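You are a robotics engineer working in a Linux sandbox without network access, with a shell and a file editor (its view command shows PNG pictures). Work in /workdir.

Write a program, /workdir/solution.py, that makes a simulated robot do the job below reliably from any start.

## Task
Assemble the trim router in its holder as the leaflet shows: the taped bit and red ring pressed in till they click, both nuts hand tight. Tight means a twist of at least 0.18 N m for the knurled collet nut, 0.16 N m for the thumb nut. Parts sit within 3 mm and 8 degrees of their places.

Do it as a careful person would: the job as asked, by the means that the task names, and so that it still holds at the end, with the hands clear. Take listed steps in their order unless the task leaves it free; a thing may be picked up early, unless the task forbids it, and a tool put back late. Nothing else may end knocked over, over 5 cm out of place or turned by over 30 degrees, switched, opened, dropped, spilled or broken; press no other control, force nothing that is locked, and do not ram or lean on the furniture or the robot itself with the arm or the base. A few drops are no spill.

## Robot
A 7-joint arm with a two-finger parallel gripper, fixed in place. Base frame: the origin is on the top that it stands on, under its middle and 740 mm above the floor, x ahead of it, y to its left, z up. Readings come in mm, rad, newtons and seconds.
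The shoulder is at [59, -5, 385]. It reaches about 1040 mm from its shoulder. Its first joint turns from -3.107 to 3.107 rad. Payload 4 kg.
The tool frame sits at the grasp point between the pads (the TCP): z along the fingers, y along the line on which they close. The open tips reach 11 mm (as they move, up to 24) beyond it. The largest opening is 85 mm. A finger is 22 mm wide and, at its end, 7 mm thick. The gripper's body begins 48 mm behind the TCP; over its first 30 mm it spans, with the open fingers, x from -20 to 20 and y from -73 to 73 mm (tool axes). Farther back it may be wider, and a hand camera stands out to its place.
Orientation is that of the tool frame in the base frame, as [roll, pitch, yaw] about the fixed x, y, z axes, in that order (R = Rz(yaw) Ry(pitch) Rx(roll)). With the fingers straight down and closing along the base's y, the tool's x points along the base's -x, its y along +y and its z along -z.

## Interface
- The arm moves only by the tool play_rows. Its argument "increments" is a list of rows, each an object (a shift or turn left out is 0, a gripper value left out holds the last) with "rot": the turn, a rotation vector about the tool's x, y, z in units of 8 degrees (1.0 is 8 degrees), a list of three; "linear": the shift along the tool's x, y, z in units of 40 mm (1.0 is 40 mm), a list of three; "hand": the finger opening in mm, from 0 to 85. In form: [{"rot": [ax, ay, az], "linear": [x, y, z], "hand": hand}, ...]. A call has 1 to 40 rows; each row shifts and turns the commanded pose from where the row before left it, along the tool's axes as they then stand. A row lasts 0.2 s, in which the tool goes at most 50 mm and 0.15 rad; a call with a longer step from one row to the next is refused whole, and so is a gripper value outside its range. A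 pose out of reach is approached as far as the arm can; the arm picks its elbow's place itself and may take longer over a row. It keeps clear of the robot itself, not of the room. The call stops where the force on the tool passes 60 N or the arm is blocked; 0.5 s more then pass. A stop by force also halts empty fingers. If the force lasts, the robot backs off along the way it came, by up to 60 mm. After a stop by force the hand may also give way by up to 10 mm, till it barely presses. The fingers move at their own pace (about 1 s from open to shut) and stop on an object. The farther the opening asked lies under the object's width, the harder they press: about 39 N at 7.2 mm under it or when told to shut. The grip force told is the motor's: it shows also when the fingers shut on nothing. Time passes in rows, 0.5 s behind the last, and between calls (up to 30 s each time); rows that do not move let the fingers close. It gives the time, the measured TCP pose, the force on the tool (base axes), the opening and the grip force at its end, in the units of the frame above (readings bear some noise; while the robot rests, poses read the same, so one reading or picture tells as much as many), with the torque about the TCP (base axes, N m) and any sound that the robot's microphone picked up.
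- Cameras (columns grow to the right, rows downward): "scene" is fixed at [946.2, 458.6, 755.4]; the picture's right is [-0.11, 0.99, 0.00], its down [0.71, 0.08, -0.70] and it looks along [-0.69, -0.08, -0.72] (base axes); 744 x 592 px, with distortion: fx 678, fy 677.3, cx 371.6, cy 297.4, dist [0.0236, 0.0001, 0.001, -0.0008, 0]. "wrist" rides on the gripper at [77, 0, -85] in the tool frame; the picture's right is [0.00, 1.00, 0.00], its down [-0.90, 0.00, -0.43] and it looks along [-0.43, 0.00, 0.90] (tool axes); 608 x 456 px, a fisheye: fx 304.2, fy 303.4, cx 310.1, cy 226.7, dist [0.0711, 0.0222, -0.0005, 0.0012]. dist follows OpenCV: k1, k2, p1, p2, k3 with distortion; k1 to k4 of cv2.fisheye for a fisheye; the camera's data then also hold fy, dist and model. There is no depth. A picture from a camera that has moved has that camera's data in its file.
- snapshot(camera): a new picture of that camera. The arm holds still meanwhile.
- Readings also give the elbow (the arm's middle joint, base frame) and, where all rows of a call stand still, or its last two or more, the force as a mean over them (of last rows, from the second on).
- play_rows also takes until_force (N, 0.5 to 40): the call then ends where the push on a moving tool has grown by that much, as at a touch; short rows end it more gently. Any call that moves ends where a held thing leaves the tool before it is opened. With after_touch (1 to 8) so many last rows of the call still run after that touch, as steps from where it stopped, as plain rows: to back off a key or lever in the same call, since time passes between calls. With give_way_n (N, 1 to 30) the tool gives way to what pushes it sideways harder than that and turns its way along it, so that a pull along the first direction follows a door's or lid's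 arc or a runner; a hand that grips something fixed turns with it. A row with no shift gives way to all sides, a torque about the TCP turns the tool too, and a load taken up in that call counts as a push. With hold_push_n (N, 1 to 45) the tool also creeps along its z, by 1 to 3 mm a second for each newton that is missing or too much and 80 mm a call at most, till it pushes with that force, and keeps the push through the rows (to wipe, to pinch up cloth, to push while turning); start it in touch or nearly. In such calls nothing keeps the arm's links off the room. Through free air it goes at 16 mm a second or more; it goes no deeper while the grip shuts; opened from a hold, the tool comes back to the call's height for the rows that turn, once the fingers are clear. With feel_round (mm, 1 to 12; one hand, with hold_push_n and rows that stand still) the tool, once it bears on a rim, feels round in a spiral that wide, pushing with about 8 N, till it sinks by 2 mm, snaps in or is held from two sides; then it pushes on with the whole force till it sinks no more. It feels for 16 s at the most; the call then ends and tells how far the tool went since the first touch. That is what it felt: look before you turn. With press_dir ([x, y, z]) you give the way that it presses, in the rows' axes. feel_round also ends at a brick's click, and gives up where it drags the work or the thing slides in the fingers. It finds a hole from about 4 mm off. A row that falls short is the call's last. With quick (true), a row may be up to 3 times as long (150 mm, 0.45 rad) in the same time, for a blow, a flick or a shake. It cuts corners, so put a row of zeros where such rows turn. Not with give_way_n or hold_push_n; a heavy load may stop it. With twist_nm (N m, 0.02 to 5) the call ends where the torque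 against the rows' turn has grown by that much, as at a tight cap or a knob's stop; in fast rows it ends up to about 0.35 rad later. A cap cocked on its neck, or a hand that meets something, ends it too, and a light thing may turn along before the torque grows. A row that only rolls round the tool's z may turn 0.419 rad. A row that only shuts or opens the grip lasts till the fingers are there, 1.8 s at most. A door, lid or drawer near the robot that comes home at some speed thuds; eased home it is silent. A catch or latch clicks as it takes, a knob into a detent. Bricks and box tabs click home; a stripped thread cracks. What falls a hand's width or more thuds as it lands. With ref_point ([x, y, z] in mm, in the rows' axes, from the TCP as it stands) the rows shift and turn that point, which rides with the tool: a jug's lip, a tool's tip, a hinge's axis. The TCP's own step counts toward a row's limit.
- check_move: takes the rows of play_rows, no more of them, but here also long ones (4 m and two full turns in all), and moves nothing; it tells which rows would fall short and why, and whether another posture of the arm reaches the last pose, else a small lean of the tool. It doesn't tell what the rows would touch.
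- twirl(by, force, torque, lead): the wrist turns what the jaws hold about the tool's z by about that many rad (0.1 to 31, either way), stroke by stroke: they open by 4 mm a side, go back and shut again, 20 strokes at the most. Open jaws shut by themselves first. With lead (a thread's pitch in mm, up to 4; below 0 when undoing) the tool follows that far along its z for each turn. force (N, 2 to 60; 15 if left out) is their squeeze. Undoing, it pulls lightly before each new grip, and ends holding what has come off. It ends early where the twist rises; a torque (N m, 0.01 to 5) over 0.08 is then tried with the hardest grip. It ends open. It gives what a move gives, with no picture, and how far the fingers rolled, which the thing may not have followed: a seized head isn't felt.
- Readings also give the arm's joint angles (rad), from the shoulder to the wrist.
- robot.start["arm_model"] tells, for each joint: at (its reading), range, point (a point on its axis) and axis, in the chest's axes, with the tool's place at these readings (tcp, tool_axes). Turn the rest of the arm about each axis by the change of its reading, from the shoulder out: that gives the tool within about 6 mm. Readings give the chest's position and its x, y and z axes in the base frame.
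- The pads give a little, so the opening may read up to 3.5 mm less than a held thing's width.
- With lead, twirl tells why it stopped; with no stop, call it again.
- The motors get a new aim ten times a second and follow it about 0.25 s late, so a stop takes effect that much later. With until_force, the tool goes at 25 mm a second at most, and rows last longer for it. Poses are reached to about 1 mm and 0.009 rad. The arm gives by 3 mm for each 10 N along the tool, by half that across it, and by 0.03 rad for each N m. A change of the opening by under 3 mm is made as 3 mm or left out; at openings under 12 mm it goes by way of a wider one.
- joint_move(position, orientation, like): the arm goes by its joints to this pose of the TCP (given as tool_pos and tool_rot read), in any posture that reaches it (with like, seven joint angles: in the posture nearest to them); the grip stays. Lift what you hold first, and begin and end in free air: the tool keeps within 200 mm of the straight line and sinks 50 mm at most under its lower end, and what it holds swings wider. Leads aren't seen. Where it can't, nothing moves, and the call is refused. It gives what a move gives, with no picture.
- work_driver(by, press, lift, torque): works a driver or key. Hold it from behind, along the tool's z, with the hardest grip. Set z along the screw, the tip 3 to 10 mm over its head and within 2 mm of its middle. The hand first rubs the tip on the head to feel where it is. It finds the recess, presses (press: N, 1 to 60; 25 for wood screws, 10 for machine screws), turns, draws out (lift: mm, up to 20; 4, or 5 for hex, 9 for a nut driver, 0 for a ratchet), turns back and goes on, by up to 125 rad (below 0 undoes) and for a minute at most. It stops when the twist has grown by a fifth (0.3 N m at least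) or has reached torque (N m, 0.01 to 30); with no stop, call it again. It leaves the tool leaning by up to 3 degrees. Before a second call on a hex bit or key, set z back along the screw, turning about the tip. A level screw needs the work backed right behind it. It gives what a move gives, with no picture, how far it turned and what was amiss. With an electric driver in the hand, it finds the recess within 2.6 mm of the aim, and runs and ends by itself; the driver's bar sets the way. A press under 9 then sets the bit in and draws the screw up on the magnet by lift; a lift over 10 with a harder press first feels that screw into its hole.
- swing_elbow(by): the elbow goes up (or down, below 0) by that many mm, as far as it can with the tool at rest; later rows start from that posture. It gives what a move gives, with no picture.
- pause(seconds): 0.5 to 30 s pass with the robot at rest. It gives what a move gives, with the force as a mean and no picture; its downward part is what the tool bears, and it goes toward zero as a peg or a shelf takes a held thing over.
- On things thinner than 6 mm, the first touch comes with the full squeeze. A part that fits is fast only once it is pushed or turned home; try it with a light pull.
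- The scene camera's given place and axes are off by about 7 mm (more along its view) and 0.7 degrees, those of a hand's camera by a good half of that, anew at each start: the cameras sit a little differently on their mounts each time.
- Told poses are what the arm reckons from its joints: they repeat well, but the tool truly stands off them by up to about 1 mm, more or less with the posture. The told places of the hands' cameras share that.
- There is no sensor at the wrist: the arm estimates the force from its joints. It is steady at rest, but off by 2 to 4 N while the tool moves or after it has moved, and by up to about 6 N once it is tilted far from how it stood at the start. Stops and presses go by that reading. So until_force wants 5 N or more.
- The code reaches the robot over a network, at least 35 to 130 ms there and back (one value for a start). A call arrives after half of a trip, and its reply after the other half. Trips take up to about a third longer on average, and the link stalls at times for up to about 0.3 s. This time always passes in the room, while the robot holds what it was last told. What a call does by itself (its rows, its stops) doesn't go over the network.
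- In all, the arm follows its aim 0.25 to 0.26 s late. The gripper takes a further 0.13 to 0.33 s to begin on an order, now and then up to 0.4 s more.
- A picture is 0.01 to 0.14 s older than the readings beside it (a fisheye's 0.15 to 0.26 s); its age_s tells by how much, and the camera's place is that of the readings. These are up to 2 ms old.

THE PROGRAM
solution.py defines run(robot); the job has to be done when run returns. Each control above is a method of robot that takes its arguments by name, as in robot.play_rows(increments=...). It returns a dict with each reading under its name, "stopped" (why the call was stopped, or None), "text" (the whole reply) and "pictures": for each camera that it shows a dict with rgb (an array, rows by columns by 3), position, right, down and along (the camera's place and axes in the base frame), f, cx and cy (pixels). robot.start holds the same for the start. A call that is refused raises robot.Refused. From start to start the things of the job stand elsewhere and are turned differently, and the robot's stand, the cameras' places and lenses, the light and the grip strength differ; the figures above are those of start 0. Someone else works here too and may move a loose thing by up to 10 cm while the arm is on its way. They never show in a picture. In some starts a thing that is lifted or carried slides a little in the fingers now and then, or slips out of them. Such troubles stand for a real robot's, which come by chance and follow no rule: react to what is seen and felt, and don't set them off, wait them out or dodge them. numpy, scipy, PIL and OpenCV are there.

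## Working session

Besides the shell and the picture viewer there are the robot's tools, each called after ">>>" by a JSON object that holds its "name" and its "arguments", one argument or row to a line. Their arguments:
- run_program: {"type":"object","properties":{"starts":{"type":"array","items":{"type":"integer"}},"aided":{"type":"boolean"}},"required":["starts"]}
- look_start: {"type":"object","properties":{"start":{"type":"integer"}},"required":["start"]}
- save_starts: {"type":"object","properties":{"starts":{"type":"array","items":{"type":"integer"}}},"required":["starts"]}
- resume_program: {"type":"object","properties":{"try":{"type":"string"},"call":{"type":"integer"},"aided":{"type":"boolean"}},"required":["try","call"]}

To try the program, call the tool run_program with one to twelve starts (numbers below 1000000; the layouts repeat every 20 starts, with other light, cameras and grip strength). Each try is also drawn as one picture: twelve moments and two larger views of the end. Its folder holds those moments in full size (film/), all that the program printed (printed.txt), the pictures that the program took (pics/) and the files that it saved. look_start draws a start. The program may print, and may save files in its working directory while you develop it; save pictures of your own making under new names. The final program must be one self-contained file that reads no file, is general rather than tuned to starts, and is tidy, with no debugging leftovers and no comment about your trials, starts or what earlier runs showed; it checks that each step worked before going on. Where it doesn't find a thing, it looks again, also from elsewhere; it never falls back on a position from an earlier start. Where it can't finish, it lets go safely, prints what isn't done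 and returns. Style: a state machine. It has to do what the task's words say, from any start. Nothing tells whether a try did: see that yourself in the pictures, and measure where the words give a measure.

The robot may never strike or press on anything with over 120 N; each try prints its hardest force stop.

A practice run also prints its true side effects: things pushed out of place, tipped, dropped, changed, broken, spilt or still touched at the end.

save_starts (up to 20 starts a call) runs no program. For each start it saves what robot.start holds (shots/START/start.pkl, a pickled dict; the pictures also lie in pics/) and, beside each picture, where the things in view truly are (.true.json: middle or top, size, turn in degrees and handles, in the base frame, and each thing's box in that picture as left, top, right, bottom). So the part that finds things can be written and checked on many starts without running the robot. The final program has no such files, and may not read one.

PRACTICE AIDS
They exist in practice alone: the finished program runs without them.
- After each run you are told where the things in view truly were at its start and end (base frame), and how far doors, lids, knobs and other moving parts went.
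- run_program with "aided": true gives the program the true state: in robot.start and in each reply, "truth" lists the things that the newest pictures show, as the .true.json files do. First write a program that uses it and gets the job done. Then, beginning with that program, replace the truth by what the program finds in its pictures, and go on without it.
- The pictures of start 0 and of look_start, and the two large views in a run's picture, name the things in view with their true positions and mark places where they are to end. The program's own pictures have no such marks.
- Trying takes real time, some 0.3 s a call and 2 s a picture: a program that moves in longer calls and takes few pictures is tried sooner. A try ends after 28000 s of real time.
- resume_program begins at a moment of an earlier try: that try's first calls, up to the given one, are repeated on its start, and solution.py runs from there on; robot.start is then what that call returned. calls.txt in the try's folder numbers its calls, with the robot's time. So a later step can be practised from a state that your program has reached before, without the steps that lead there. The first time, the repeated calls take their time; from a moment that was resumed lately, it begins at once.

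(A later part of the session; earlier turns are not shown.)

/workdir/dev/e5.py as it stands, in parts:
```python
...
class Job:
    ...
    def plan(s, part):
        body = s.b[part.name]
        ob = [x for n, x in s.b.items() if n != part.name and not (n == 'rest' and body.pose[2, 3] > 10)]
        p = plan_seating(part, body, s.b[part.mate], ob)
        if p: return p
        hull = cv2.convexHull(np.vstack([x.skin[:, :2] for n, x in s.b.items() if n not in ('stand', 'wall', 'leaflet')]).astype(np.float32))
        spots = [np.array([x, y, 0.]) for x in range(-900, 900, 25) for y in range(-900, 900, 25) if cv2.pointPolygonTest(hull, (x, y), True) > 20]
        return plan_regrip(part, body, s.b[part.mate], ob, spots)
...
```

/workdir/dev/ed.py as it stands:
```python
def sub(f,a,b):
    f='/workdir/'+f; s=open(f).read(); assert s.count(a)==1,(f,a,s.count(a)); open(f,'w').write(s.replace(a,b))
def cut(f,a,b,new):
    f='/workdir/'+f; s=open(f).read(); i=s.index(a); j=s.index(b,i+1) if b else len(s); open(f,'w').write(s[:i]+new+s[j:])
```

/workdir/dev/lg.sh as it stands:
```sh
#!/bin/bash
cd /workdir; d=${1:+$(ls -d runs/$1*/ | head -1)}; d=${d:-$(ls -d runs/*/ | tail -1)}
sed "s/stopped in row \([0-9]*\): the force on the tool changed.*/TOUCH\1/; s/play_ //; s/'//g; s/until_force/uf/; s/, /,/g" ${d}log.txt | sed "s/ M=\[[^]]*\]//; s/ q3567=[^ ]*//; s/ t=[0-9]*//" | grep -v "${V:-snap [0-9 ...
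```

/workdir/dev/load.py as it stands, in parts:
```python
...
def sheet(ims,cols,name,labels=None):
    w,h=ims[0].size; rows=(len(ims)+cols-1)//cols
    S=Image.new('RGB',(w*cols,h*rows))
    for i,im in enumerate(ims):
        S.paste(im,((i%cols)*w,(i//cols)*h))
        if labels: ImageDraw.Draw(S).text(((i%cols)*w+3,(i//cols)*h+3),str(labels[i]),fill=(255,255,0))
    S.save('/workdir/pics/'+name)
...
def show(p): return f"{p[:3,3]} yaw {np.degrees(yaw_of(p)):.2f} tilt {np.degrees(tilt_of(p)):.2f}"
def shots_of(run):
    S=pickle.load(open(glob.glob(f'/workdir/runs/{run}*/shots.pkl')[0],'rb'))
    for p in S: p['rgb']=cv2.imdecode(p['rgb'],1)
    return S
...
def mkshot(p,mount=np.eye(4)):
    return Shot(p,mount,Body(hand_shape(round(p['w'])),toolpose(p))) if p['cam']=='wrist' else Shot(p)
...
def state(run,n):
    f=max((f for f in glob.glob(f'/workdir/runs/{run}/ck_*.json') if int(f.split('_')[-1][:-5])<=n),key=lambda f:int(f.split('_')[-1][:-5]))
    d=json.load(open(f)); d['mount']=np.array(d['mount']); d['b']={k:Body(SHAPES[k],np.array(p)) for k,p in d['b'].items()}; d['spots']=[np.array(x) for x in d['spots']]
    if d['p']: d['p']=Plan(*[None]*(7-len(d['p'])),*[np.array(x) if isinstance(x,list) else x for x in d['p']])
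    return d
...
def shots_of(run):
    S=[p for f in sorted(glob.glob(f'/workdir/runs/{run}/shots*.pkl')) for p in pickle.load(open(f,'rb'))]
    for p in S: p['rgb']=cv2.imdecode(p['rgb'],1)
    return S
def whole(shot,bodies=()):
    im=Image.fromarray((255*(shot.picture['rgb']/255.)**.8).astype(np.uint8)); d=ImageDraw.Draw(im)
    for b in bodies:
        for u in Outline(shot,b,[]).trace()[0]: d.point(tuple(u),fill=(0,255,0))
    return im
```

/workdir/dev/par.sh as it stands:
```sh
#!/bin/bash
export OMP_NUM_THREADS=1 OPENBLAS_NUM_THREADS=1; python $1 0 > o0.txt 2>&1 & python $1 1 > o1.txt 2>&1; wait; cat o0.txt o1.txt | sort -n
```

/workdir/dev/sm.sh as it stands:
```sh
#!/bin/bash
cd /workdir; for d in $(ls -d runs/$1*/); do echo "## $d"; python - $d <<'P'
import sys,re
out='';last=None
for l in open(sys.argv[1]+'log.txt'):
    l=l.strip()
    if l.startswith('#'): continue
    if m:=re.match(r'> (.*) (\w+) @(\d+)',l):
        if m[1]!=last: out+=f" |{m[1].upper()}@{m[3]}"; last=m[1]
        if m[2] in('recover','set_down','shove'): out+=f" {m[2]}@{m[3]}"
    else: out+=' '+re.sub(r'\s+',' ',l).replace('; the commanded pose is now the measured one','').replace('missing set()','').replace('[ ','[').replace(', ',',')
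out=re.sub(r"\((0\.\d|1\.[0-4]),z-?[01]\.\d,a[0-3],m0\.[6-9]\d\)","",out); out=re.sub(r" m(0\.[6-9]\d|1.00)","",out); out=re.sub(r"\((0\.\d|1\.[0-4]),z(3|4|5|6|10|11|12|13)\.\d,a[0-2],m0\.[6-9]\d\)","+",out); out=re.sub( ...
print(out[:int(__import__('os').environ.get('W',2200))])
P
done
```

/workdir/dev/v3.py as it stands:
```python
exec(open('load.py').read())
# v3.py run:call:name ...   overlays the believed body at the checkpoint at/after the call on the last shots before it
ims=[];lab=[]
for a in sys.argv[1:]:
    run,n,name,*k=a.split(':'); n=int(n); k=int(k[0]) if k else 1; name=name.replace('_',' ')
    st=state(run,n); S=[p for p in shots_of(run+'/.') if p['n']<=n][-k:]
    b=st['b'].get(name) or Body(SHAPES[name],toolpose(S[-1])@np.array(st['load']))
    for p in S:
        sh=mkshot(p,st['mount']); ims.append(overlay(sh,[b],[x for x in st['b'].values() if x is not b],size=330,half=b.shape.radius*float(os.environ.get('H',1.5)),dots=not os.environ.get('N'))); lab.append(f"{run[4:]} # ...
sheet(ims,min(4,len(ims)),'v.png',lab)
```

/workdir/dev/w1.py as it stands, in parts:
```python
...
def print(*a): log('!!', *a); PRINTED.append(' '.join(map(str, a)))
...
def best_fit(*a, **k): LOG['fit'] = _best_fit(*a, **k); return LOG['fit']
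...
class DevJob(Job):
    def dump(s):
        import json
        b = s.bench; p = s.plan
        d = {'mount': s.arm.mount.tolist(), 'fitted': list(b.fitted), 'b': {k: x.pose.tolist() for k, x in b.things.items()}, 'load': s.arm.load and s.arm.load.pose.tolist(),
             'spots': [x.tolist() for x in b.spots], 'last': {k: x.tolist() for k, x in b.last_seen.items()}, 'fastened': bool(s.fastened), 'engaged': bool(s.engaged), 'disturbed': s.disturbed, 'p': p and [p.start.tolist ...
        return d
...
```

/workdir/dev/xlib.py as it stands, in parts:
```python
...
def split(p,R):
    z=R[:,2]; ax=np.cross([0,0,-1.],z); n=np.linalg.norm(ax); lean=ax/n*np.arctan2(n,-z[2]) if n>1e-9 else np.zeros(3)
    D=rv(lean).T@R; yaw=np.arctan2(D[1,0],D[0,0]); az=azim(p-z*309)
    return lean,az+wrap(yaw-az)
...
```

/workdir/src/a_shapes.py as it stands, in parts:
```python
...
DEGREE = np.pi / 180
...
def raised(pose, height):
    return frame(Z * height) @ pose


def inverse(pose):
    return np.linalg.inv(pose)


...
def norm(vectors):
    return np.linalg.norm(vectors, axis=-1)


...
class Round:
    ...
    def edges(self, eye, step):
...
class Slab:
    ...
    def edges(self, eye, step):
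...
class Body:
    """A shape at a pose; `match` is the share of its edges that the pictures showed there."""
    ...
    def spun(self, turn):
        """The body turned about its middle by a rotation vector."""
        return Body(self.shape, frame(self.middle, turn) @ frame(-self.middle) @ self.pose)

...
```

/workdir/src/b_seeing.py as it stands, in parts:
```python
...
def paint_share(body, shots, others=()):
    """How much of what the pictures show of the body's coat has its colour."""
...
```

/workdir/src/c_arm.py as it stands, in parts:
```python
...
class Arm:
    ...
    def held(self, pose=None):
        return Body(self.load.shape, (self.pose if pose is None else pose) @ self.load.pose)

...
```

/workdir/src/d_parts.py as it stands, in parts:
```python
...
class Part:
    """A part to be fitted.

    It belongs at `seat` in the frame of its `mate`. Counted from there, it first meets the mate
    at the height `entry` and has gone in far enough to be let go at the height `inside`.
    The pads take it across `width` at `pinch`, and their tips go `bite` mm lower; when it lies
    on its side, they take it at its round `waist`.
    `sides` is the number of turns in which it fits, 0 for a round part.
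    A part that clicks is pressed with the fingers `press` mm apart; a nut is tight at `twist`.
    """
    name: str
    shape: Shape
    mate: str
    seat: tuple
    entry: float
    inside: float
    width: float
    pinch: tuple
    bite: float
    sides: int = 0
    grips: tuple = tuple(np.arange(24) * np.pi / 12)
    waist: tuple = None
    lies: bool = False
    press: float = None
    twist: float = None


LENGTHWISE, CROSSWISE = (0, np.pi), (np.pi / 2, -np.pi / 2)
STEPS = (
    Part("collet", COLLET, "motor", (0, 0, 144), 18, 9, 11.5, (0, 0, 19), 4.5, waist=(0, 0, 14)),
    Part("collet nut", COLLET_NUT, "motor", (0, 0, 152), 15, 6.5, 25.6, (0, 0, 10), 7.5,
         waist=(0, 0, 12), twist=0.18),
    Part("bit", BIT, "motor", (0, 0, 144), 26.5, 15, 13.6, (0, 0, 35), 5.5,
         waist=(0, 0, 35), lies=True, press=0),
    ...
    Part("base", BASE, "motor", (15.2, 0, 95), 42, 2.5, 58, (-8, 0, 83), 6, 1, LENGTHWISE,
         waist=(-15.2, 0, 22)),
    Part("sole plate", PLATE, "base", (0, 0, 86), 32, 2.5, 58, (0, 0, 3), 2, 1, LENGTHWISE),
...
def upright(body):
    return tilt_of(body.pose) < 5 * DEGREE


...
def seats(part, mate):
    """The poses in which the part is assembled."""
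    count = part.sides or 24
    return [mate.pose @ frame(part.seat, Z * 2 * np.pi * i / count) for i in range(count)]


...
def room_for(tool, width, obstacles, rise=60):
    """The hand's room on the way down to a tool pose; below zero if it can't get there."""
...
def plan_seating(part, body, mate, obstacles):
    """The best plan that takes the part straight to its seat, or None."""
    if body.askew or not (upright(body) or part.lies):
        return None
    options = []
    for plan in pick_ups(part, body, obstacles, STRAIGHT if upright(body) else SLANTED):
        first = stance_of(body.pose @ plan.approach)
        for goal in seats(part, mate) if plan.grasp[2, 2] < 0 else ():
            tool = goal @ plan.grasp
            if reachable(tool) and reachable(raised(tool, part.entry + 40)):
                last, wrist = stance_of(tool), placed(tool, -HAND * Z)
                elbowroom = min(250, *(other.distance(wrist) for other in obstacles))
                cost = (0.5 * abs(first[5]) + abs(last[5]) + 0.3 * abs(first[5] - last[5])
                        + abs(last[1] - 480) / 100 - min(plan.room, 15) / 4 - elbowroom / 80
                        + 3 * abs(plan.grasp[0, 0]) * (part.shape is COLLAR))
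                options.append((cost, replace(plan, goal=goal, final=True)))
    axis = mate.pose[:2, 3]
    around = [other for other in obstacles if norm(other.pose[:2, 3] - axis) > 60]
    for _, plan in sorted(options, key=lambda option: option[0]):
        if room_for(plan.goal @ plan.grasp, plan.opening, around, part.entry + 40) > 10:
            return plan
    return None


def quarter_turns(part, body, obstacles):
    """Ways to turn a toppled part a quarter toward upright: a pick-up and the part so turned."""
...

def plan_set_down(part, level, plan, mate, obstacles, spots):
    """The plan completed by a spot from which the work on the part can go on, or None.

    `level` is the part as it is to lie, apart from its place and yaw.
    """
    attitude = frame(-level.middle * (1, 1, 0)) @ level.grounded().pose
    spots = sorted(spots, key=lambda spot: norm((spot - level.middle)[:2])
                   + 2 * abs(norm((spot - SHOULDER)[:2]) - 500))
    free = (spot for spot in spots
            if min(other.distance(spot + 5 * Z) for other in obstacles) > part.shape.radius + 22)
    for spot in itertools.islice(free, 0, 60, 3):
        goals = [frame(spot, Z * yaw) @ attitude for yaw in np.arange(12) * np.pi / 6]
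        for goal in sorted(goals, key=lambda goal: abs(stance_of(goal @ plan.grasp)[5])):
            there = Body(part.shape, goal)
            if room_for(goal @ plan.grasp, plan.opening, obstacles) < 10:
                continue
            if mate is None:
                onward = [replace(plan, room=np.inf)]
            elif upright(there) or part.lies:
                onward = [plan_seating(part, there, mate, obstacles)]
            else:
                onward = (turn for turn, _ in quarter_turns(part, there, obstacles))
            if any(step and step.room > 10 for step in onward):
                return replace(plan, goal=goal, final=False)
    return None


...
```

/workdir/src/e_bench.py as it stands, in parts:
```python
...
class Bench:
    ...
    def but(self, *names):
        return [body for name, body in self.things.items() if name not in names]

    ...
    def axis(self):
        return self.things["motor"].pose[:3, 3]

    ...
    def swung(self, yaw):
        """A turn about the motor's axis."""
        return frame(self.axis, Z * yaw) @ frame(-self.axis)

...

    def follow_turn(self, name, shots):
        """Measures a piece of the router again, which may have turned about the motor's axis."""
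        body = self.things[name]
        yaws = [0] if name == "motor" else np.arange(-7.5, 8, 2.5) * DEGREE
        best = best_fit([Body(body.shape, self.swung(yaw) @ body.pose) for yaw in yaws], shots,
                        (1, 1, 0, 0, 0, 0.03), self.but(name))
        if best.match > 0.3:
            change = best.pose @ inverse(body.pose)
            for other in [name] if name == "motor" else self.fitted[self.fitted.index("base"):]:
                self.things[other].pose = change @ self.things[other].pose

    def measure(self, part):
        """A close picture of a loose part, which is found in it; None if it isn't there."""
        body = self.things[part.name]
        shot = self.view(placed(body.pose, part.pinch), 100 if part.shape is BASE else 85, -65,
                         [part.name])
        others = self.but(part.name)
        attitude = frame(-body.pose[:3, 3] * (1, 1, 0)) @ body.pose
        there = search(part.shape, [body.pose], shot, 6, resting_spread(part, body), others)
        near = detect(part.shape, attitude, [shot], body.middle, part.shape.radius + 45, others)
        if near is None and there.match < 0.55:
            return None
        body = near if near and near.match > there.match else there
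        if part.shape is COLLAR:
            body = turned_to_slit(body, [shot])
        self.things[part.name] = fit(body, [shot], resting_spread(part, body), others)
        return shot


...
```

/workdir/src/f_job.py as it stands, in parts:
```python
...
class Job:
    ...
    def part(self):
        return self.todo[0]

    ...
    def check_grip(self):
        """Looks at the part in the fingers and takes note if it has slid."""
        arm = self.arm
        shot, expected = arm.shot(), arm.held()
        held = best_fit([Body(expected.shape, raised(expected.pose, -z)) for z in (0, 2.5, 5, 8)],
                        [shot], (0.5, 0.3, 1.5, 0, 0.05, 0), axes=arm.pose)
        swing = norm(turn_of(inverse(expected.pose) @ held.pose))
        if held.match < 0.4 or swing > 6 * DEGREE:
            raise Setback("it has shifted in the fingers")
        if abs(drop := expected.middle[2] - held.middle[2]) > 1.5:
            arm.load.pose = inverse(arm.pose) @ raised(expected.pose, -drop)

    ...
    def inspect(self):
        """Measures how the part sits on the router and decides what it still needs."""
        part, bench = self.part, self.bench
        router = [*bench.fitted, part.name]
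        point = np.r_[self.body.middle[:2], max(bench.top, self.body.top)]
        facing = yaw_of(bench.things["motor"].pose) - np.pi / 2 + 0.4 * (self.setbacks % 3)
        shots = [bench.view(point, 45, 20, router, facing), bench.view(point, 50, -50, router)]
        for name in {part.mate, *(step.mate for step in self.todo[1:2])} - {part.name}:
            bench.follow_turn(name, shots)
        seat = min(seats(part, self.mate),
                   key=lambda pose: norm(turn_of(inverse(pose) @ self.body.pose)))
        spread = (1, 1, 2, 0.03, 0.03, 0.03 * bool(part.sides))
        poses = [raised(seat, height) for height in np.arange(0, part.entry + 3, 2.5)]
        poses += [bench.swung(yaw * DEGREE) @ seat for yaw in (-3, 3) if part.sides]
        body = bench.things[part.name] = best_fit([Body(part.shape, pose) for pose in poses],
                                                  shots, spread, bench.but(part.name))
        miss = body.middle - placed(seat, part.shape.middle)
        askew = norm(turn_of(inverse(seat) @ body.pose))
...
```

```bash
cd /workdir/dev; python - <<'E'
from ed import *
D='src/d_parts.py'; E_='src/e_bench.py'; F='src/f_job.py'
sub(D,'''a nut is tight at `twist`.
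''','''a nut is tight at `twist`.
    Held where it should be in the fingers, it shows at least the share `match` of its edges.
''')
sub(D,'''    twist: float = None
''','''    twist: float = None
    match: float = 0.4
''')
sub(D,'waist=(-15.2, 0, 22)),','waist=(-15.2, 0, 22), match=0.27),')
sub(F,'if held.match < 0.4 or swing','if held.match < self.part.match or swing')
cut(D,'''            there = Body(part.shape, goal)
''','''    return None


def shovers''','''            landings = [Body(part.shape, goal).spun(Z * yaw) for yaw in (-0.15, 0.15)]
            if room_for(goal @ plan.grasp, plan.opening, obstacles) > 10 and (
                    mate is None or all(handy(part, body, mate, obstacles) for body in landings)):
                return replace(plan, goal=goal, final=False)
''')
sub(D,'''def plan_set_down(''','''def handy(part, body, mate, obstacles):
    """Whether the fingers would have ample room to seat the part from here, or to turn it up."""
    if upright(body) or part.lies:
        plans = [plan_seating(part, body, mate, obstacles)]
    else:
        plans = (plan for plan, _ in quarter_turns(part, body, obstacles))
    return any(plan and plan.room > 10 for plan in plans)


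def plan_set_down(''')
sub(D,'''    `level` is the part as it is to lie, apart from its place and yaw.
''','''    `level` is the part as it is to lie, apart from its place and yaw. Without a `mate`, any free
    spot will do.
''')
cut(E_,'''    def follow_turn(''','''    def measure(''','''    def follow_turn(self, shots):
        """Measures the router again, whose pieces have some play about the motor's axis."""
        name = next(name for name in ("sole plate", "base", "motor") if name in self.fitted)
        body = self.things[name]
        yaws = [0] if name == "motor" else np.arange(-7.5, 8, 2.5) * DEGREE
        best = best_fit([Body(body.shape, self.swung(yaw) @ body.pose) for yaw in yaws], shots,
                        (1, 1, 0, 0, 0, 0.03), self.but(name))
        if best.match > 0.3:
            change = best.pose @ inverse(body.pose)
            for other in [name] if name == "motor" else self.fitted[self.fitted.index("base"):]:
                self.things[other].pose = change @ self.things[other].pose

''')
sub(F,'''        for name in {part.mate, *(step.mate for step in self.todo[1:2])} - {part.name}:
            bench.follow_turn(name, shots)
''','''        bench.follow_turn(shots)
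''')
E
sed -n '/^def plan_set_down/,/^def shovers/p' ../src/d_parts.py; ./mk.sh w1.py inj.py; rm -f ../runs/02[56]*/shots*.pkl
```

```text
def plan_set_down(part, level, plan, mate, obstacles, spots):
    """The plan completed by a spot from which the work on the part can go on, or None.

    `level` is the part as it is to lie, apart from its place and yaw. Without a `mate`, any free
    spot will do.
    """
    attitude = frame(-level.middle * (1, 1, 0)) @ level.grounded().pose
    spots = sorted(spots, key=lambda spot: norm((spot - level.middle)[:2])
                   + 2 * abs(norm((spot - SHOULDER)[:2]) - 500))
    free = (spot for spot in spots
            if min(other.distance(spot + 5 * Z) for other in obstacles) > part.shape.radius + 22)
    for spot in itertools.islice(free, 0, 60, 3):
        goals = [frame(spot, Z * yaw) @ attitude for yaw in np.arange(12) * np.pi / 6]
        for goal in sorted(goals, key=lambda goal: abs(stance_of(goal @ plan.grasp)[5])):
            landings = [Body(part.shape, goal).spun(Z * yaw) for yaw in (-0.15, 0.15)]
            if room_for(goal @ plan.grasp, plan.opening, obstacles) > 10 and (
                    mate is None or all(handy(part, body, mate, obstacles) for body in landings)):
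                return replace(plan, goal=goal, final=False)
    return None


def shovers(body, heading, level):
```

>>> {"name": "run_program", "arguments": {
  "starts": [41,45,47,48,50,53],
  "aided": true
}}

```text
start 41: the program ran to its end; ended at 1766 s after 700 calls; force stops 0; side effects: none; picture: runs/028_start41/film.png
truly, at the start (base frame, mm): brass collet middle [493.0, -128.0, 12.0], turned 54.0 degrees; depth collar middle [274.0, -41.0, 7.0], turned 35.0 degrees; trimmer base middle [506.0, -569.0, 59.0], turned 142.0 degrees; sole plate middle [359.0, -399.0, 19.0], turned -28.0 degrees; edge fence middle [580.0, -229.0, 7.0], turned -94.0 degrees; knurled collet nut middle [284.0, -164.0, 9.0], turned 92.0 degrees; taped groove bit middle [361.0, -270.0, 6.0], turned 179.0 degrees; insert ring middle [439.0, -440.0, 19.0], turned -28.0 degrees; thumb nut middle [602.0, -479.0, 8.0], turned 84.0 degrees; trimmer motor middle [428.0, -237.0, 84.0], turned -45.0 degrees; shank block middle [216.0, -180.0, 9.0], turned -45.0 degrees; ribbed rest middle [385.0, -413.0, 8.0], turned -28.0 degrees
truly, at the end (base frame, mm): brass collet middle [377.0, -327.0, 6.0], turned -168.0 degrees; depth collar middle [428.0, -237.0, 88.0], turned -48.0 degrees; trimmer base middle [437.0, -249.0, 154.0], turned -48.0 degrees; sole plate middle [438.0, -249.0, 184.0], turned -48.0 degrees; edge fence middle [463.0, -277.0, 194.0], turned -48.0 degrees; knurled collet nut middle [428.0, -237.0, 161.0], turned 43.0 degrees; taped groove bit middle [428.0, -237.0, 167.0], turned -121.0 degrees; insert ring middle [428.0, -237.0, 184.0], turned -18.0 degrees; thumb nut middle [463.0, -277.0, 209.0], turned -74.0 degrees; trimmer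 motor middle [428.0, -237.0, 84.0], turned -47.0 degrees; ribbed rest middle [385.0, -413.0, 8.0], turned -28.0 degrees; leaflet middle [386.0, 97.0, 133.0], turned -44.0 degrees; shank block middle [216.0, -180.0, 9.0], turned -45.0 degrees
The router is assembled.

start 45: the program ran to its end; ended at 1278 s after 648 calls; force stops 0; side effects: none; picture: runs/028_start45/film.png
truly, at the start (base frame, mm): brass collet middle [532.0, -401.0, 12.0], turned -141.0 degrees; depth collar middle [282.0, -323.0, 7.0], turned 44.0 degrees; trimmer base middle [624.0, -398.0, 59.0], turned 150.0 degrees; sole plate middle [500.0, -463.0, 19.0], turned -60.0 degrees; edge fence middle [669.0, -273.0, 7.0], turned 70.0 degrees; knurled collet nut middle [426.0, -107.0, 9.0], turned 122.0 degrees; taped groove bit middle [360.0, -218.0, 6.0], turned -162.0 degrees; insert ring middle [544.0, -541.0, 19.0], turned -60.0 degrees; thumb nut middle [392.0, -150.0, 8.0], turned 103.0 degrees; leaflet middle [525.0, 17.0, 133.0], turned -45.0 degrees
truly, at the end (base frame, mm): depth collar middle [463.0, -272.0, 88.0], turned -44.0 degrees; trimmer base middle [474.0, -283.0, 154.0], turned -44.0 degrees; sole plate middle [395.0, -449.0, 3.0], turned -89.0 degrees; edge fence middle [669.0, -273.0, 7.0], turned 70.0 degrees; knurled collet nut middle [463.0, -272.0, 161.0], turned 98.0 degrees; taped groove bit middle [463.0, -272.0, 167.0], turned 166.0 degrees; insert ring middle [463.0, -272.0, 185.0], turned 167.0 degrees; thumb nut middle [392.0, -150.0, 8.0], turned 103.0 degrees; trimmer motor middle [463.0, -272.0, 84.0], turned -44.0 degrees; shank block middle [251.0, -216.0, 9.0], turned -45.0 degrees; leaflet middle [525.0, 17.0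, 133.0], turned -45.0 degrees; ribbed rest middle [514.0, -489.0, 8.0], turned -60.0 degrees
Not done: ring, fence, thumb nut

start 47: the program ran to its end; ended at 626 s after 227 calls; force stops 0; side effects: none; picture: runs/028_start47/film.png
truly, at the start (base frame, mm): brass collet middle [289.0, -598.0, 12.0], turned 7.0 degrees; depth collar middle [277.0, -448.0, 7.0], turned 140.0 degrees; trimmer base middle [240.0, -242.0, 59.0], turned -138.0 degrees; sole plate middle [495.0, -555.0, 19.0], turned -36.0 degrees; edge fence middle [632.0, -425.0, 7.0], turned 100.0 degrees; knurled collet nut middle [486.0, -423.0, 9.0], turned -91.0 degrees; taped groove bit middle [168.0, -424.0, 6.0], turned -70.0 degrees; insert ring middle [568.0, -608.0, 19.0], turned -36.0 degrees; thumb nut middle [458.0, -672.0, 8.0], turned 94.0 degrees; leaflet middle [325.0, -13.0, 133.0], turned -43.0 degrees; trimmer motor middle [357.0, -378.0, 84.0], turned -45.0 degrees
truly, at the end (base frame, mm): depth collar middle [281.0, -435.0, 7.0], turned 169.0 degrees; trimmer base middle [240.0, -242.0, 59.0], turned -138.0 degrees; sole plate middle [495.0, -555.0, 19.0], turned -36.0 degrees; edge fence middle [632.0, -425.0, 7.0], turned 100.0 degrees; knurled collet nut middle [357.0, -378.0, 161.0], turned -111.0 degrees; taped groove bit middle [275.0, -401.0, 6.0], turned 109.0 degrees; insert ring middle [568.0, -608.0, 19.0], turned -36.0 degrees; thumb nut middle [458.0, -672.0, 8.0], turned 94.0 degrees; shank block middle [145.0, -322.0, 9.0], turned -45.0 degrees; trimmer motor middle [357.0, -378.0, 84.0], turned -45.0 degrees; ribbed rest middle [520.0, -573.0, 8.0], turned -36.0 degrees; leaflet middle [325.0, -13.0, 133.0], turned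 -43.0 degrees
Not done: bit, collar, base, sole plate, ring, fence, thumb nut

start 48: the program ran to its end; ended at 3229 s after 1153 calls; force stops 0; side effects: trim thumb on the floor; picture: runs/028_start48/film.png
truly, at the start (base frame, mm): brass collet middle [146.0, -233.0, 12.0], turned -139.0 degrees; depth collar middle [-104.0, -355.0, 7.0], turned 100.0 degrees; trimmer base middle [203.0, -516.0, 59.0], turned 42.0 degrees; sole plate middle [-24.0, -585.0, 19.0], turned -91.0 degrees; edge fence middle [89.0, -661.0, 7.0], turned -141.0 degrees; knurled collet nut middle [26.0, -264.0, 9.0], turned 70.0 degrees; taped groove bit middle [50.0, -480.0, 6.0], turned -84.0 degrees; insert ring middle [-26.0, -675.0, 19.0], turned -91.0 degrees; thumb nut middle [108.0, -548.0, 8.0], turned 123.0 degrees; trimmer motor middle [85.0, -370.0, 84.0], turned -90.0 degrees; ribbed rest middle [-24.0, -615.0, 8.0], turned -91.0 degrees; shank block middle [-25.0, -180.0, 9.0], turned -90.0 degrees
truly, at the end (base frame, mm): depth collar middle [85.0, -370.0, 88.0], turned -91.0 degrees; trimmer base middle [84.0, -385.0, 154.0], turned -92.0 degrees; sole plate middle [84.0, -385.0, 184.0], turned -92.0 degrees; edge fence middle [82.0, -423.0, 194.0], turned -92.0 degrees; knurled collet nut middle [85.0, -370.0, 161.0], turned 64.0 degrees; taped groove bit middle [85.0, -370.0, 167.0], turned 57.0 degrees; insert ring middle [85.0, -370.0, 184.0], turned -77.0 degrees; trimmer motor middle [85.0, -370.0, 84.0], turned -90.0 degrees; ribbed rest middle [-24.0, -615.0, 8.0], turned -91.0 degrees; shank block middle [-25.0, -180.0, 9.0], turned -90.0 degrees; leaflet middle [294.0, -184.0, 133.0], turned -93.0 degrees
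Not done: thumb nut

start 50: the program ran to its end; ended at 1158 s after 483 calls; force stops 1, the hardest at 60 N; side effects: none; picture: runs/028_start50/film.png
truly, at the start (base frame, mm): brass collet middle [242.0, -261.0, 12.0], turned 177.0 degrees; depth collar middle [242.0, -225.0, 7.0], turned 167.0 degrees; trimmer base middle [608.0, -201.0, 59.0], turned -147.0 degrees; sole plate middle [449.0, -404.0, 19.0], turned -54.0 degrees; edge fence middle [470.0, -577.0, 7.0], turned -178.0 degrees; knurled collet nut middle [531.0, -336.0, 9.0], turned -49.0 degrees; taped groove bit middle [105.0, -321.0, 6.0], turned -161.0 degrees; insert ring middle [502.0, -477.0, 19.0], turned -54.0 degrees; thumb nut middle [198.0, -337.0, 8.0], turned 164.0 degrees; shank block middle [145.0, -251.0, 9.0], turned -45.0 degrees
truly, at the end (base frame, mm): depth collar middle [356.0, -308.0, 88.0], turned 134.0 degrees; trimmer base middle [368.0, -319.0, 154.0], turned -47.0 degrees; sole plate middle [368.0, -320.0, 184.0], turned -47.0 degrees; edge fence middle [394.0, -347.0, 194.0], turned 133.0 degrees; knurled collet nut middle [357.0, -308.0, 161.0], turned -85.0 degrees; taped groove bit middle [357.0, -308.0, 167.0], turned -142.0 degrees; insert ring middle [358.0, -308.0, 184.0], turned -62.0 degrees; thumb nut middle [394.0, -347.0, 209.0], turned 154.0 degrees; trimmer motor middle [357.0, -308.0, 84.0], turned -46.0 degrees; ribbed rest middle [467.0, -428.0, 8.0], turned -54.0 degrees; leaflet middle [344.0, 0.0, 133.0], turned -44.0 degrees; shank block middle [145.0, -251.0, 9.0], turned -45.0 degrees
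The router is assembled.

start 53: the program ran to its end; ended at 4334 s after 803 calls; force stops 0; side effects: trim base on the floor; picture: runs/028_start53/film.png
truly, at the start (base frame, mm): brass collet middle [346.0, -512.0, 12.0], turned -10.0 degrees; depth collar middle [300.0, -264.0, 7.0], turned 3.0 degrees; trimmer base middle [557.0, -488.0, 59.0], turned 123.0 degrees; sole plate middle [375.0, -652.0, 19.0], turned -45.0 degrees; edge fence middle [545.0, -619.0, 7.0], turned -151.0 degrees; knurled collet nut middle [219.0, -533.0, 9.0], turned -47.0 degrees; taped groove bit middle [293.0, -496.0, 6.0], turned -164.0 degrees; insert ring middle [439.0, -715.0, 19.0], turned -45.0 degrees; thumb nut middle [287.0, -387.0, 8.0], turned 11.0 degrees; trimmer motor middle [392.0, -414.0, 84.0], turned -45.0 degrees; shank block middle [180.0, -357.0, 9.0], turned -45.0 degrees; leaflet middle [344.0, -56.0, 133.0], turned -46.0 degrees
truly, at the end (base frame, mm): depth collar middle [393.0, -413.0, 88.0], turned -44.0 degrees; trimmer base middle [-479.0, -650.0, -703.0], turned 168.0 degrees; sole plate middle [396.0, -683.0, 19.0], turned -49.0 degrees; edge fence middle [545.0, -619.0, 7.0], turned -151.0 degrees; knurled collet nut middle [393.0, -414.0, 161.0], turned -36.0 degrees; taped groove bit middle [392.0, -414.0, 167.0], turned -159.0 degrees; insert ring middle [439.0, -717.0, 15.0], turned -42.0 degrees; thumb nut middle [287.0, -387.0, 8.0], turned 11.0 degrees; trimmer motor middle [393.0, -414.0, 84.0], turned -44.0 degrees; shank block middle [180.0, -357.0, 9.0], turned -45.0 degrees; ribbed rest middle [407.0, -689.0, 8.0], turned -45.0 degrees; leaflet middle [344.0, -56.0, 133.0], turned -46.0 degrees
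Not done: base, sole plate, ring, fence, thumb nut
```

```bash
cd /workdir/dev; W=2600 ./sm.sh 028
```

```text
## runs/028_start41/
 |COLLET@0 r4 T[[377.0,-327.0,6.0] y-168 t90] !! collet,carry: the move ended early (INJ z221) recover@33 (0.6,z1.6,a2,m0.53) |COLLET NUT@38 T[[281.0,-153.0,9.0] y87 t0] !! collet nut,carry: the move ended early (INJ z199) recover@50 + |BIT@112 r2 l8 set_down@122 l0 set_down@145 m0.56 CALLS 12 + |COLLAR@217 l8 set_down@227 T[[388.0,-146.0,7.0] y-32 t0] !! collar,carry: the move ended early (stopped in row 3: the held thing left the tool) recover@255 r5 T[[368.0,-75.0,7.0] y-32 t0] !! collar,pick: it has moved recover@275 |BASE@321 l8 T[[506.0,-569.0,59.0] y142 t0] !! base,pick: the fingers met something on the way down recover@328 l8 set_down@346 T[[644.0,-309.0,29.0] y86 t90] !! base,carry: the move ended early (INJ z131) recover@370 t90/90 l0 set_down@394 t90/90 l36 set_down@418 |SOLE PLATE@466 T[[381.0,-372.0,18.0] y-60 t6] !! sole plate,carry: the move ended early (INJ z181) recover@479 t6/6 r2 l6 set_down@503 CALLS 14 |RING@549 |FENCE@592 |THUMB NUT@616 l0 set_down@626 (1.5,z6.6,a1,m0.82) |@690 !! The router is assembled.
## runs/028_start45/
 |COLLET@0 r7 |COLLET NUT@45 T[[448.0,-159.0,9.0] y108 t0] !! collet nut,carry: the move ended early (INJ z212) recover@58 + |BIT@120 l0 set_down@130 + |COLLAR@193 T[[340.0,-328.0,7.0] y-25 t0] !! collar,carry: the move ended early (INJ z76) recover@205 |BASE@244 l0 set_down@254 T[[365.0,-361.0,59.0] y16 t0] !! base,carry: the move ended early (INJ z132) recover@278 |SOLE PLATE@317 T[[397.0,-429.0,3.0] y-92 t0] !! sole plate,carry: the move ended early (INJ z253) recover@330 (0.5,z-1.8,a5,m0.44) |RING@335 l0 set_down@345 t0/16 ERR4 = grip 102 shift [-0.24 -0.36 0.63] pitch 3.0 m 0.32 true [1.9 0.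 -5.3] t 19 0 T[[362.0,-399.0,40.0] y143 t19] !! ring,carry: it has shifted in the fingers recover@369 set_down@369 m0.56 t0/22 ERR6 T[[355.0,-396.0,13.0] y157 t45] !! ring,pick: the fingers missed it recover@390 t0/14 ERR4 = grip 113 shift [-0.22 -0.24 -0.37] pitch -0.4 m 0.37 true [0.4 0.2 -3.7] t 14 0 T[[356.0,-393.0,42.0] y162 t14] !! ring,carry: it has shifted in the fingers recover@410 set_down@410 t0/19 ERR6 = grip 119 shift [0.17 -0.08 0.97] pitch 2.3 m 0.35 true [3. 0.4 -4.9] t 18 0 T[[363.0,-400.0,43.0] y153 t18] !! ring,carry: it has shifted in the fingers recover@433 set_down@433 t0/17 ERR4 = grip 125 shift [-0.06 0.12 -0.38] pitch 2.9 m 0.37 true [0.6 -0.6 -3.5] t 17 0 T[[365.0,-399.0,43.0] y152 t17] !! ring,carry: it has shifted in the fingers recover@456 set_down@456 t0/16 ERR4 = grip 131 shift [-0.08 0.01 -0.72] pitch 2.4 m 0.38 true [0.6 0.3 -3.3] t 16 0 T[[363.0,-398.0,42.0] y152 t16] !! ring,carry: it has shifted in the fingers recover@479 set_down@479 t0/16 ERR4 = grip 137 shift [-0.16 0.01 -1.18] pitch 2.6 m 0.38 true [-0.3 0.2 -3.4] t 16 0 T[[362.0,-397.0,42.0] y152 t16] !! ring,carry: it has shifted in the fingers recover@502 set_down@502 t0/16 ERR4 = grip 143 shift [0.07 -0.07 -0.2 ] pitch 1.9 m 0.39 true [1.1 0.1 -3.7] t 16 0 T[[363.0,-398.0,43.0] y152 t16] !! ring,carry: it has shifted in the fingers recover@525 set_down@525 t0/16 ERR4 = grip 149 shift [-0.05 0.06 -0.53] pitch 2.7 m 0.39 true [0.5 0.6 -3.4] t 17 0 T[[362.0,-399.0,42.0] y152 t17] !! ring,carry: it has shifted in the fingers recover@548 set_down@548 t0/16 ERR4 = grip 155 shift [-0.09 0.09 -1.06] pitch 2.5 m 0.38 true [-0.3 -0.3 -3.4] t 17 0 T[[362.0,-397.0,42.0] y152 t17] !! ring,carry: it has shifted in the fingers recover@571 set_down@571 t0/16 ERR4 = grip 161 shift [-0.05 -0.06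 -0.99] pitch 2.6 m 0.38 true [0. 0.6 -3.2] t 17 0 T[[362.0,-398.0,42.0] y152 t17] !! ring,carry: it has shifted in the fingers recover@594 set_down@594 t0/16 ERR4 = grip 167 shift [-0.03 0.03 -0.
## runs/028_start47/
 |COLLET@0 |COLLET NUT@45 + |BIT@94 T[[279.0,-409.0,6.0] y108 t84] !! bit,carry: the move ended early (INJ z225) recover@113 m0.50 r2 T[[277.0,-408.0,6.0] y110 t85] !! bit,pick: the fingers missed it recover@144 m0.43 r2 l0 T[[276.0,-406.0,6.0] y111 t85] !! bit,pick: the fingers missed it recover@163 m0.48 r2 l45 T[[275.0,-401.0,6.0] y114 t84] !! bit,pick: the fingers missed it recover@185 m0.43 r2 l8 T[[275.0,-401.0,6.0] y109 t84] !! bit,pick: the fingers met something on the way down recover@207 T[[275.0,-401.0,6.0] y109 t84] !! bit,find: the fingers can't get at it recover@217 T[[275.0,-401.0,6.0] y109 t84] !! bit,find: the fingers can't get at it !! Not done: bit,collar,base,sole plate,ring,fence,thumb nut
## runs/028_start48/
 |COLLET@0 T[[143.0,-248.0,12.0] y-72 t0] !! collet,carry: the move ended early (INJ z75) recover@32 |COLLET NUT@70 + |BIT@119 l0 set_down@130 m0.53 T[[112.0,-517.0,6.0] y73 t84] !! bit,carry: the move ended early (INJ z230) recover@160 m0.49 r7 l0 set_down@185 + |COLLAR@250 T[[-78.0,-358.0,7.0] y-133 t0] !! collar,carry: the move ended early (INJ z63) recover@262 |BASE@300 T[[203.0,-516.0,59.0] y42 t0] !! base,find: things round it were moved recover@314 |SOLE PLATE@346 |RING@371 |FENCE@412 |THUMB NUT@437 T[[-754.0,-619.0,-672.0] y-175 t172] !! thumb nut,carry: the move ended early (INJ z253) recover@450 T[[-754.0,-619.0,-672.0] y-175 t172] !! thumb nut,find: it was not in its place recover@514 T[[-754.0,-619.0,-672.0] y-175 t172] !! thumb nut,find: it was not in its place recover@556 T[[-754.0,-619.0,-672.0] y-175 t172] !! thumb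 nut,find: it was not in its place recover@614 T[[-754.0,-619.0,-672.0] y-175 t172] !! thumb nut,find: it was not in its place recover@671 T[[-754.0,-619.0,-672.0] y-175 t172] !! thumb nut,find: it was not in its place recover@704 T[[-754.0,-619.0,-672.0] y-175 t172] !! thumb nut,find: it was not in its place recover@732 T[[-754.0,-619.0,-672.0] y-175 t172] !! thumb nut,find: it was not in its place recover@852 T[[-754.0,-619.0,-672.0] y-175 t172] !! thumb nut,find: it was not in its place recover@867 T[[-754.0,-619.0,-672.0] y-175 t172] !! thumb nut,find: it was not in its place recover@908 T[[-754.0,-619.0,-672.0] y-175 t172] !! thumb nut,find: it was not in its place recover@1003 T[[-754.0,-619.0,-672.0] y-175 t172] !! thumb nut,find: it was not in its place recover@1124 T[[-754.0,-619.0,-672.0] y-175 t172] !! thumb nut,find: it was not in its place !! Not done: thumb nut
## runs/028_start50/
 |COLLET@0 r3 |COLLET NUT@46 + |BIT@95 m0.52 T[[84.0,-313.0,6.0] y138 t84] !! bit,carry: the move ended early (INJ z63) recover@113 + |COLLAR@188 T[[278.0,-260.0,18.0] y-100 t158] !! collar,carry: the move ended early (stopped in row 14: the held thing left the tool) recover@200 t0/180 = grip 60 shift [-0.08 -0.07 -0.44] pitch -1.5 m 0.36 true [1. -0.7 -4. ] t 177 0 T[[358.0,-308.0,222.0] y127 t177] !! collar,carry: it has shifted in the fingers recover@229 set_down@229 t0/180 |BASE@266 r3 l8 set_down@276 |SOLE PLATE@313 r2 |RING@337 T[[461.0,-424.0,19.0] y-62 t0] !! ring,carry: the move ended early (INJ z146) recover@350 (0.3,z4.1,a4,m0.74) |FENCE@404 |THUMB NUT@429 + |@482 !! The router is assembled.
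## runs/028_start53/
 |COLLET@0 |COLLET NUT@45 + |BIT@94 l0 set_down@104 T[[266.0,-464.0,6.0] y131 t84] !! bit,pick: the move ended early (stopped in row 3: the held thing left the tool) recover@128 + |COLLAR@195 |BASE@220 l0 set_down@230 T[[337.0,-562.0,37.0] y-73 t65] !! base,carry: the move ended early (INJ z132) recover@254 t65/65 l14 set_down@278 T[[118.0,-641.0,-225.0] y-86 t132] !! base,set_down: the move ended early (stopped in row 9: the held thing left the tool) recover@281 T[[-479.0,-650.0,-703.0] y168 t65] !! base,find: it is not to be seen recover@458 T[[-479.0,-650.0,-703.0] y168 t65] !! base,find: it is not to be seen recover@629 T[[-479.0,-650.0,-703.0] y168 t65] !! base,find: it is not to be seen !! Not done: base,sole plate,ring,fence,thumb nut
```

```bash
cd /workdir/dev; cat > g3.py <<'E'
exec(open('load.py').read())
NAMES = {'collet': 'brass collet', 'collet nut': 'knurled collet nut', 'bit': 'taped groove bit', 'collar': 'depth collar', 'base': 'trimmer base', 'sole plate': 'sole plate', 'ring': 'insert ring', 'fence': 'edge fence', 'thumb nut': 'thumb nut'}
R=[]
for i,d in enumerate(sorted(glob.glob('/workdir/runs/02[78]*'))):
    if i%2!=int(sys.argv[1]): continue
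    run=d.split('/')[-1]; S=shots_of(run); k=0
    while k<len(S)-1:
        p=S[k]; k+=1
        if not (p['tag'].endswith('inspect') and S[k]['tag']==p['tag']): continue
        q=S[k]; k+=1; name=p['tag'][:-8]; st=state(run,q['n']); b=st['b'].get(name)
        if b is None: continue
        others=[x for n,x in st['b'].items() if n!=name]; shots=[mkshot(x,st['mount']) for x in (p,q)]
        t=[t for x in (p,q) for t in x['truth'] or [] if t['name']==NAMES[name]]
        there=not t or norm(np.array(t[0]['centre'])-b.middle)<8
        R.append((name,there,paint_share(b,shots,others),run[4:],q['n'],bool(t)))
        nxt=STEPS[[s.name for s in STEPS].index(name)+1:][:1]
        for s in nxt:
            if s.mate in st['b']: R.append((s.name,False,paint_share(Body(s.shape,seats(s,st['b'][s.mate])[0]),shots,[x for n,x in st['b'].items() if n!=s.name]),run[4:]+'x',q['n'],True))
pickle.dump(R,open(f'/tmp/g3_{sys.argv[1]}.pkl','wb'))
E
./par.sh g3.py; python - <<'E'
import pickle,numpy as np
R=sum([pickle.load(open(f'/tmp/g3_{i}.pkl','rb')) for i in (0,1)],[])
for k in dict.fromkeys(r[0] for r in R):
    print(k,'there',sorted((round(float(r[2]),2),r[3]) for r in R if r[0]==k and r[1])[:3],np.median([r[2] for r in R if r[0]==k and r[1]]).round(2),'absent',sorted((round(float(r[2]),2),r[3]) for r in R if r[0]==k and not r[1])[-3:])
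E
V=xxx ./lg.sh 028_start53 | sed -n '/#27[0-9] /,/#282 /p' | cut -c1-200; python v3.py 028_start47:135:bit 028_start47:155:bit 028_start50:192:collar 028_start50:217:collar
```

```text
collet there [(0.63, 'start34'), (0.63, 'start37'), (0.63, 'start50')] 0.66 absent [(0.0, 'start41')]
collet nut there [(0.29, 'start41'), (0.29, 'start48'), (0.3, 'start41')] 0.42 absent [(0.06, 'start53x'), (0.07, 'start33x'), (0.09, 'start48x')]
bit there [(0.91, 'start41'), (0.92, 'start32'), (0.92, 'start39')] 0.95 absent [(0.06, 'start36x'), (0.06, 'start39x'), (0.06, 'start47x')]
collar there [(0.45, 'start48'), (0.49, 'start41'), (0.53, 'start45')] 0.56 absent [(0.0, 'start50x'), (0.0, 'start53x'), (0.0, 'start53x')]
base there [(0.5, 'start48'), (0.53, 'start41'), (0.58, 'start34')] 0.64 absent [(0.17, 'start36x'), (0.21, 'start39x'), (0.23, 'start32x')]
sole plate there [(0.18, 'start41'), (0.29, 'start48'), (0.32, 'start34')] 0.5 absent [(0.07, 'start38x'), (0.07, 'start45'), (0.07, 'start45x')]
ring there [(0.92, 'start41'), (0.93, 'start34'), (0.95, 'start34')] 0.96 absent [(0.05, 'start37x'), (0.05, 'start45x'), (0.06, 'start39x')]
fence there [(0.31, 'start41'), (0.51, 'start33'), (0.54, 'start48')] 0.65 absent [(0.1, 'start41x'), (0.12, 'start32x'), (0.12, 'start32x')]
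thumb nut there [(0.62, 'start39'), (0.63, 'start33'), (0.63, 'start38')] 0.66 absent [(0.0, 'start41x'), (0.0, 'start48x'), (0.0, 'start50x')]
  #270 snap 73 base find
m0.68 t65/65 l14
> base pick @270
  #271 {n: 20} p=[326.2,-527.1,133.7] F=[-0.8,-1.6,-1.4] w=85.1/0.1  
  #272 snap 74 base pick
  #273 {n: 1,hand: 72.0} p=[326.2,-527.0,133.5] F=[-0.8,-1.6,-1.4] w=72.5/0.0  
  #274 {n: 2} p=[326.5,-526.8,116.4] F=[-1.1,2.0,-1.0] w=72.5/0.0  
  #275 {uf: 6.0,n: 19} p=[326.6,-527.1,47.9] F=[-1.8,2.0,-0.3] w=72.5/0.0  
  #276 {uf: 6.0,n: 2} p=[326.5,-527.2,44.9] F=[-0.5,0.1,-0.4] w=72.5/0.1  
  #277 {n: 1,hand: 49.0} p=[326.5,-527.2,45.1] F=[-0.6,-0.1,-0.4] w=57.7/37.5  
  #278 {n: 3} p=[326.4,-526.5,79.6] F=[-1.3,2.0,-2.3] w=57.7/38.7  
> base set_down @278
  #279 {n: 10} p=[306.1,-524.9,94.2] F=[0.0,0.3,-2.4] w=57.7/37.8  
  #280 {n: 10} p=[274.0,-507.0,165.5] F=[1.4,-1.3,-4.9] w=57.7/38.0  
  #281 {n: 10} p=[260.4,-491.6,55.7] F=[0.4,-0.1,-1.0] w=49.2/0.1 stopped in row 9: the held thing left the tool; the commanded pose is now the measured one 
T[[118.0,-641.0,-225.0] y-86 t132]
!! base,set_down: the move ended early (stopped in row 9: the held thing left the tool; the commanded pose is now the measured one)
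> base recover @281
  #282 {n: 1,hand: 72.0} p=[260.3,-491.7,55.6] F=[0.3,-0.2,-2.0] w=72.5/0.0  {heard: thud}
```

View /workdir/pics/v.png

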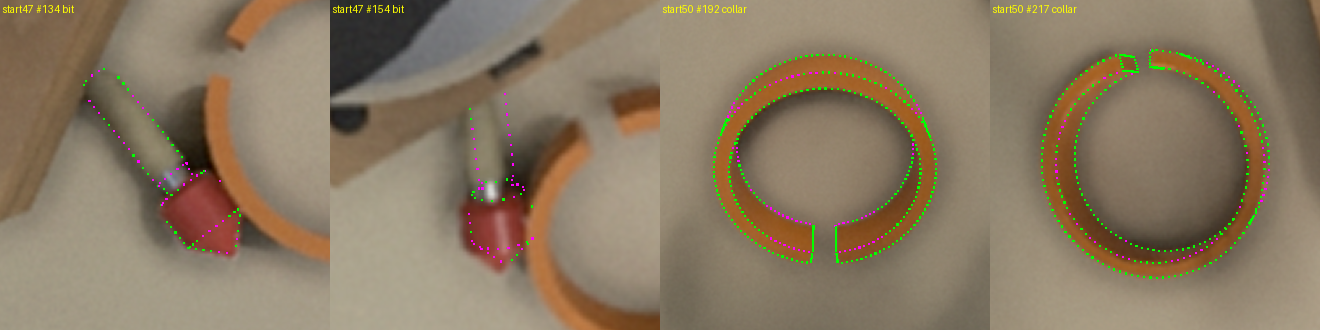

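```bash
cd /workdir/dev; ls ../runs/028_start53/film | head -20; cat > /tmp/v.py <<'E'
exec(open('/workdir/dev/load.py').read())
S=shots_of('028_start53'); st=state('028_start53',278); pl=st['p']
print('goal',show(pl.goal),'start',show(pl.start)); L=np.array(st['load']); print('tool25',show(raised(pl.goal,25)@inverse(L)))
ims=[whole(mkshot(S[k],st['mount'])).resize((456,342)) for k in (73,74,75)]
sheet(ims,3,'v.png')
print([ (k,S[k]['n']) for k in (73,74,75)])
E
python /tmp/v.py; grep -n "^27[6-9]\|^28[0-2]" ../runs/028_start53/calls.txt | cut -c1-200
```

```text
00_0s.png
01_66s.png
02_115s.png
03_325s.png
04_505s.png
05_834s.png
06_1378s.png
07_1741s.png
08_2196s.png
09_2901s.png
10_3612s.png
11_4334s.png
goal [ 267.25 -513.09    0.  ] yaw -72.53 tilt 0.00 start [ 320.7  -509.57   11.38] yaw -72.53 tilt 65.40
tool25 [ 260.37 -491.35   55.85] yaw -72.84 tilt 128.58
[(73, 270), (74, 272), (75, 289)]
276:276 681.4 s play_rows
277:277 683.5 s play_rows
278:278 684.7 s play_rows
279:279 687.5 s play_rows
280:280 690.0 s play_rows
281:281 692.2 s play_rows
282:282 693.2 s play_rows
```

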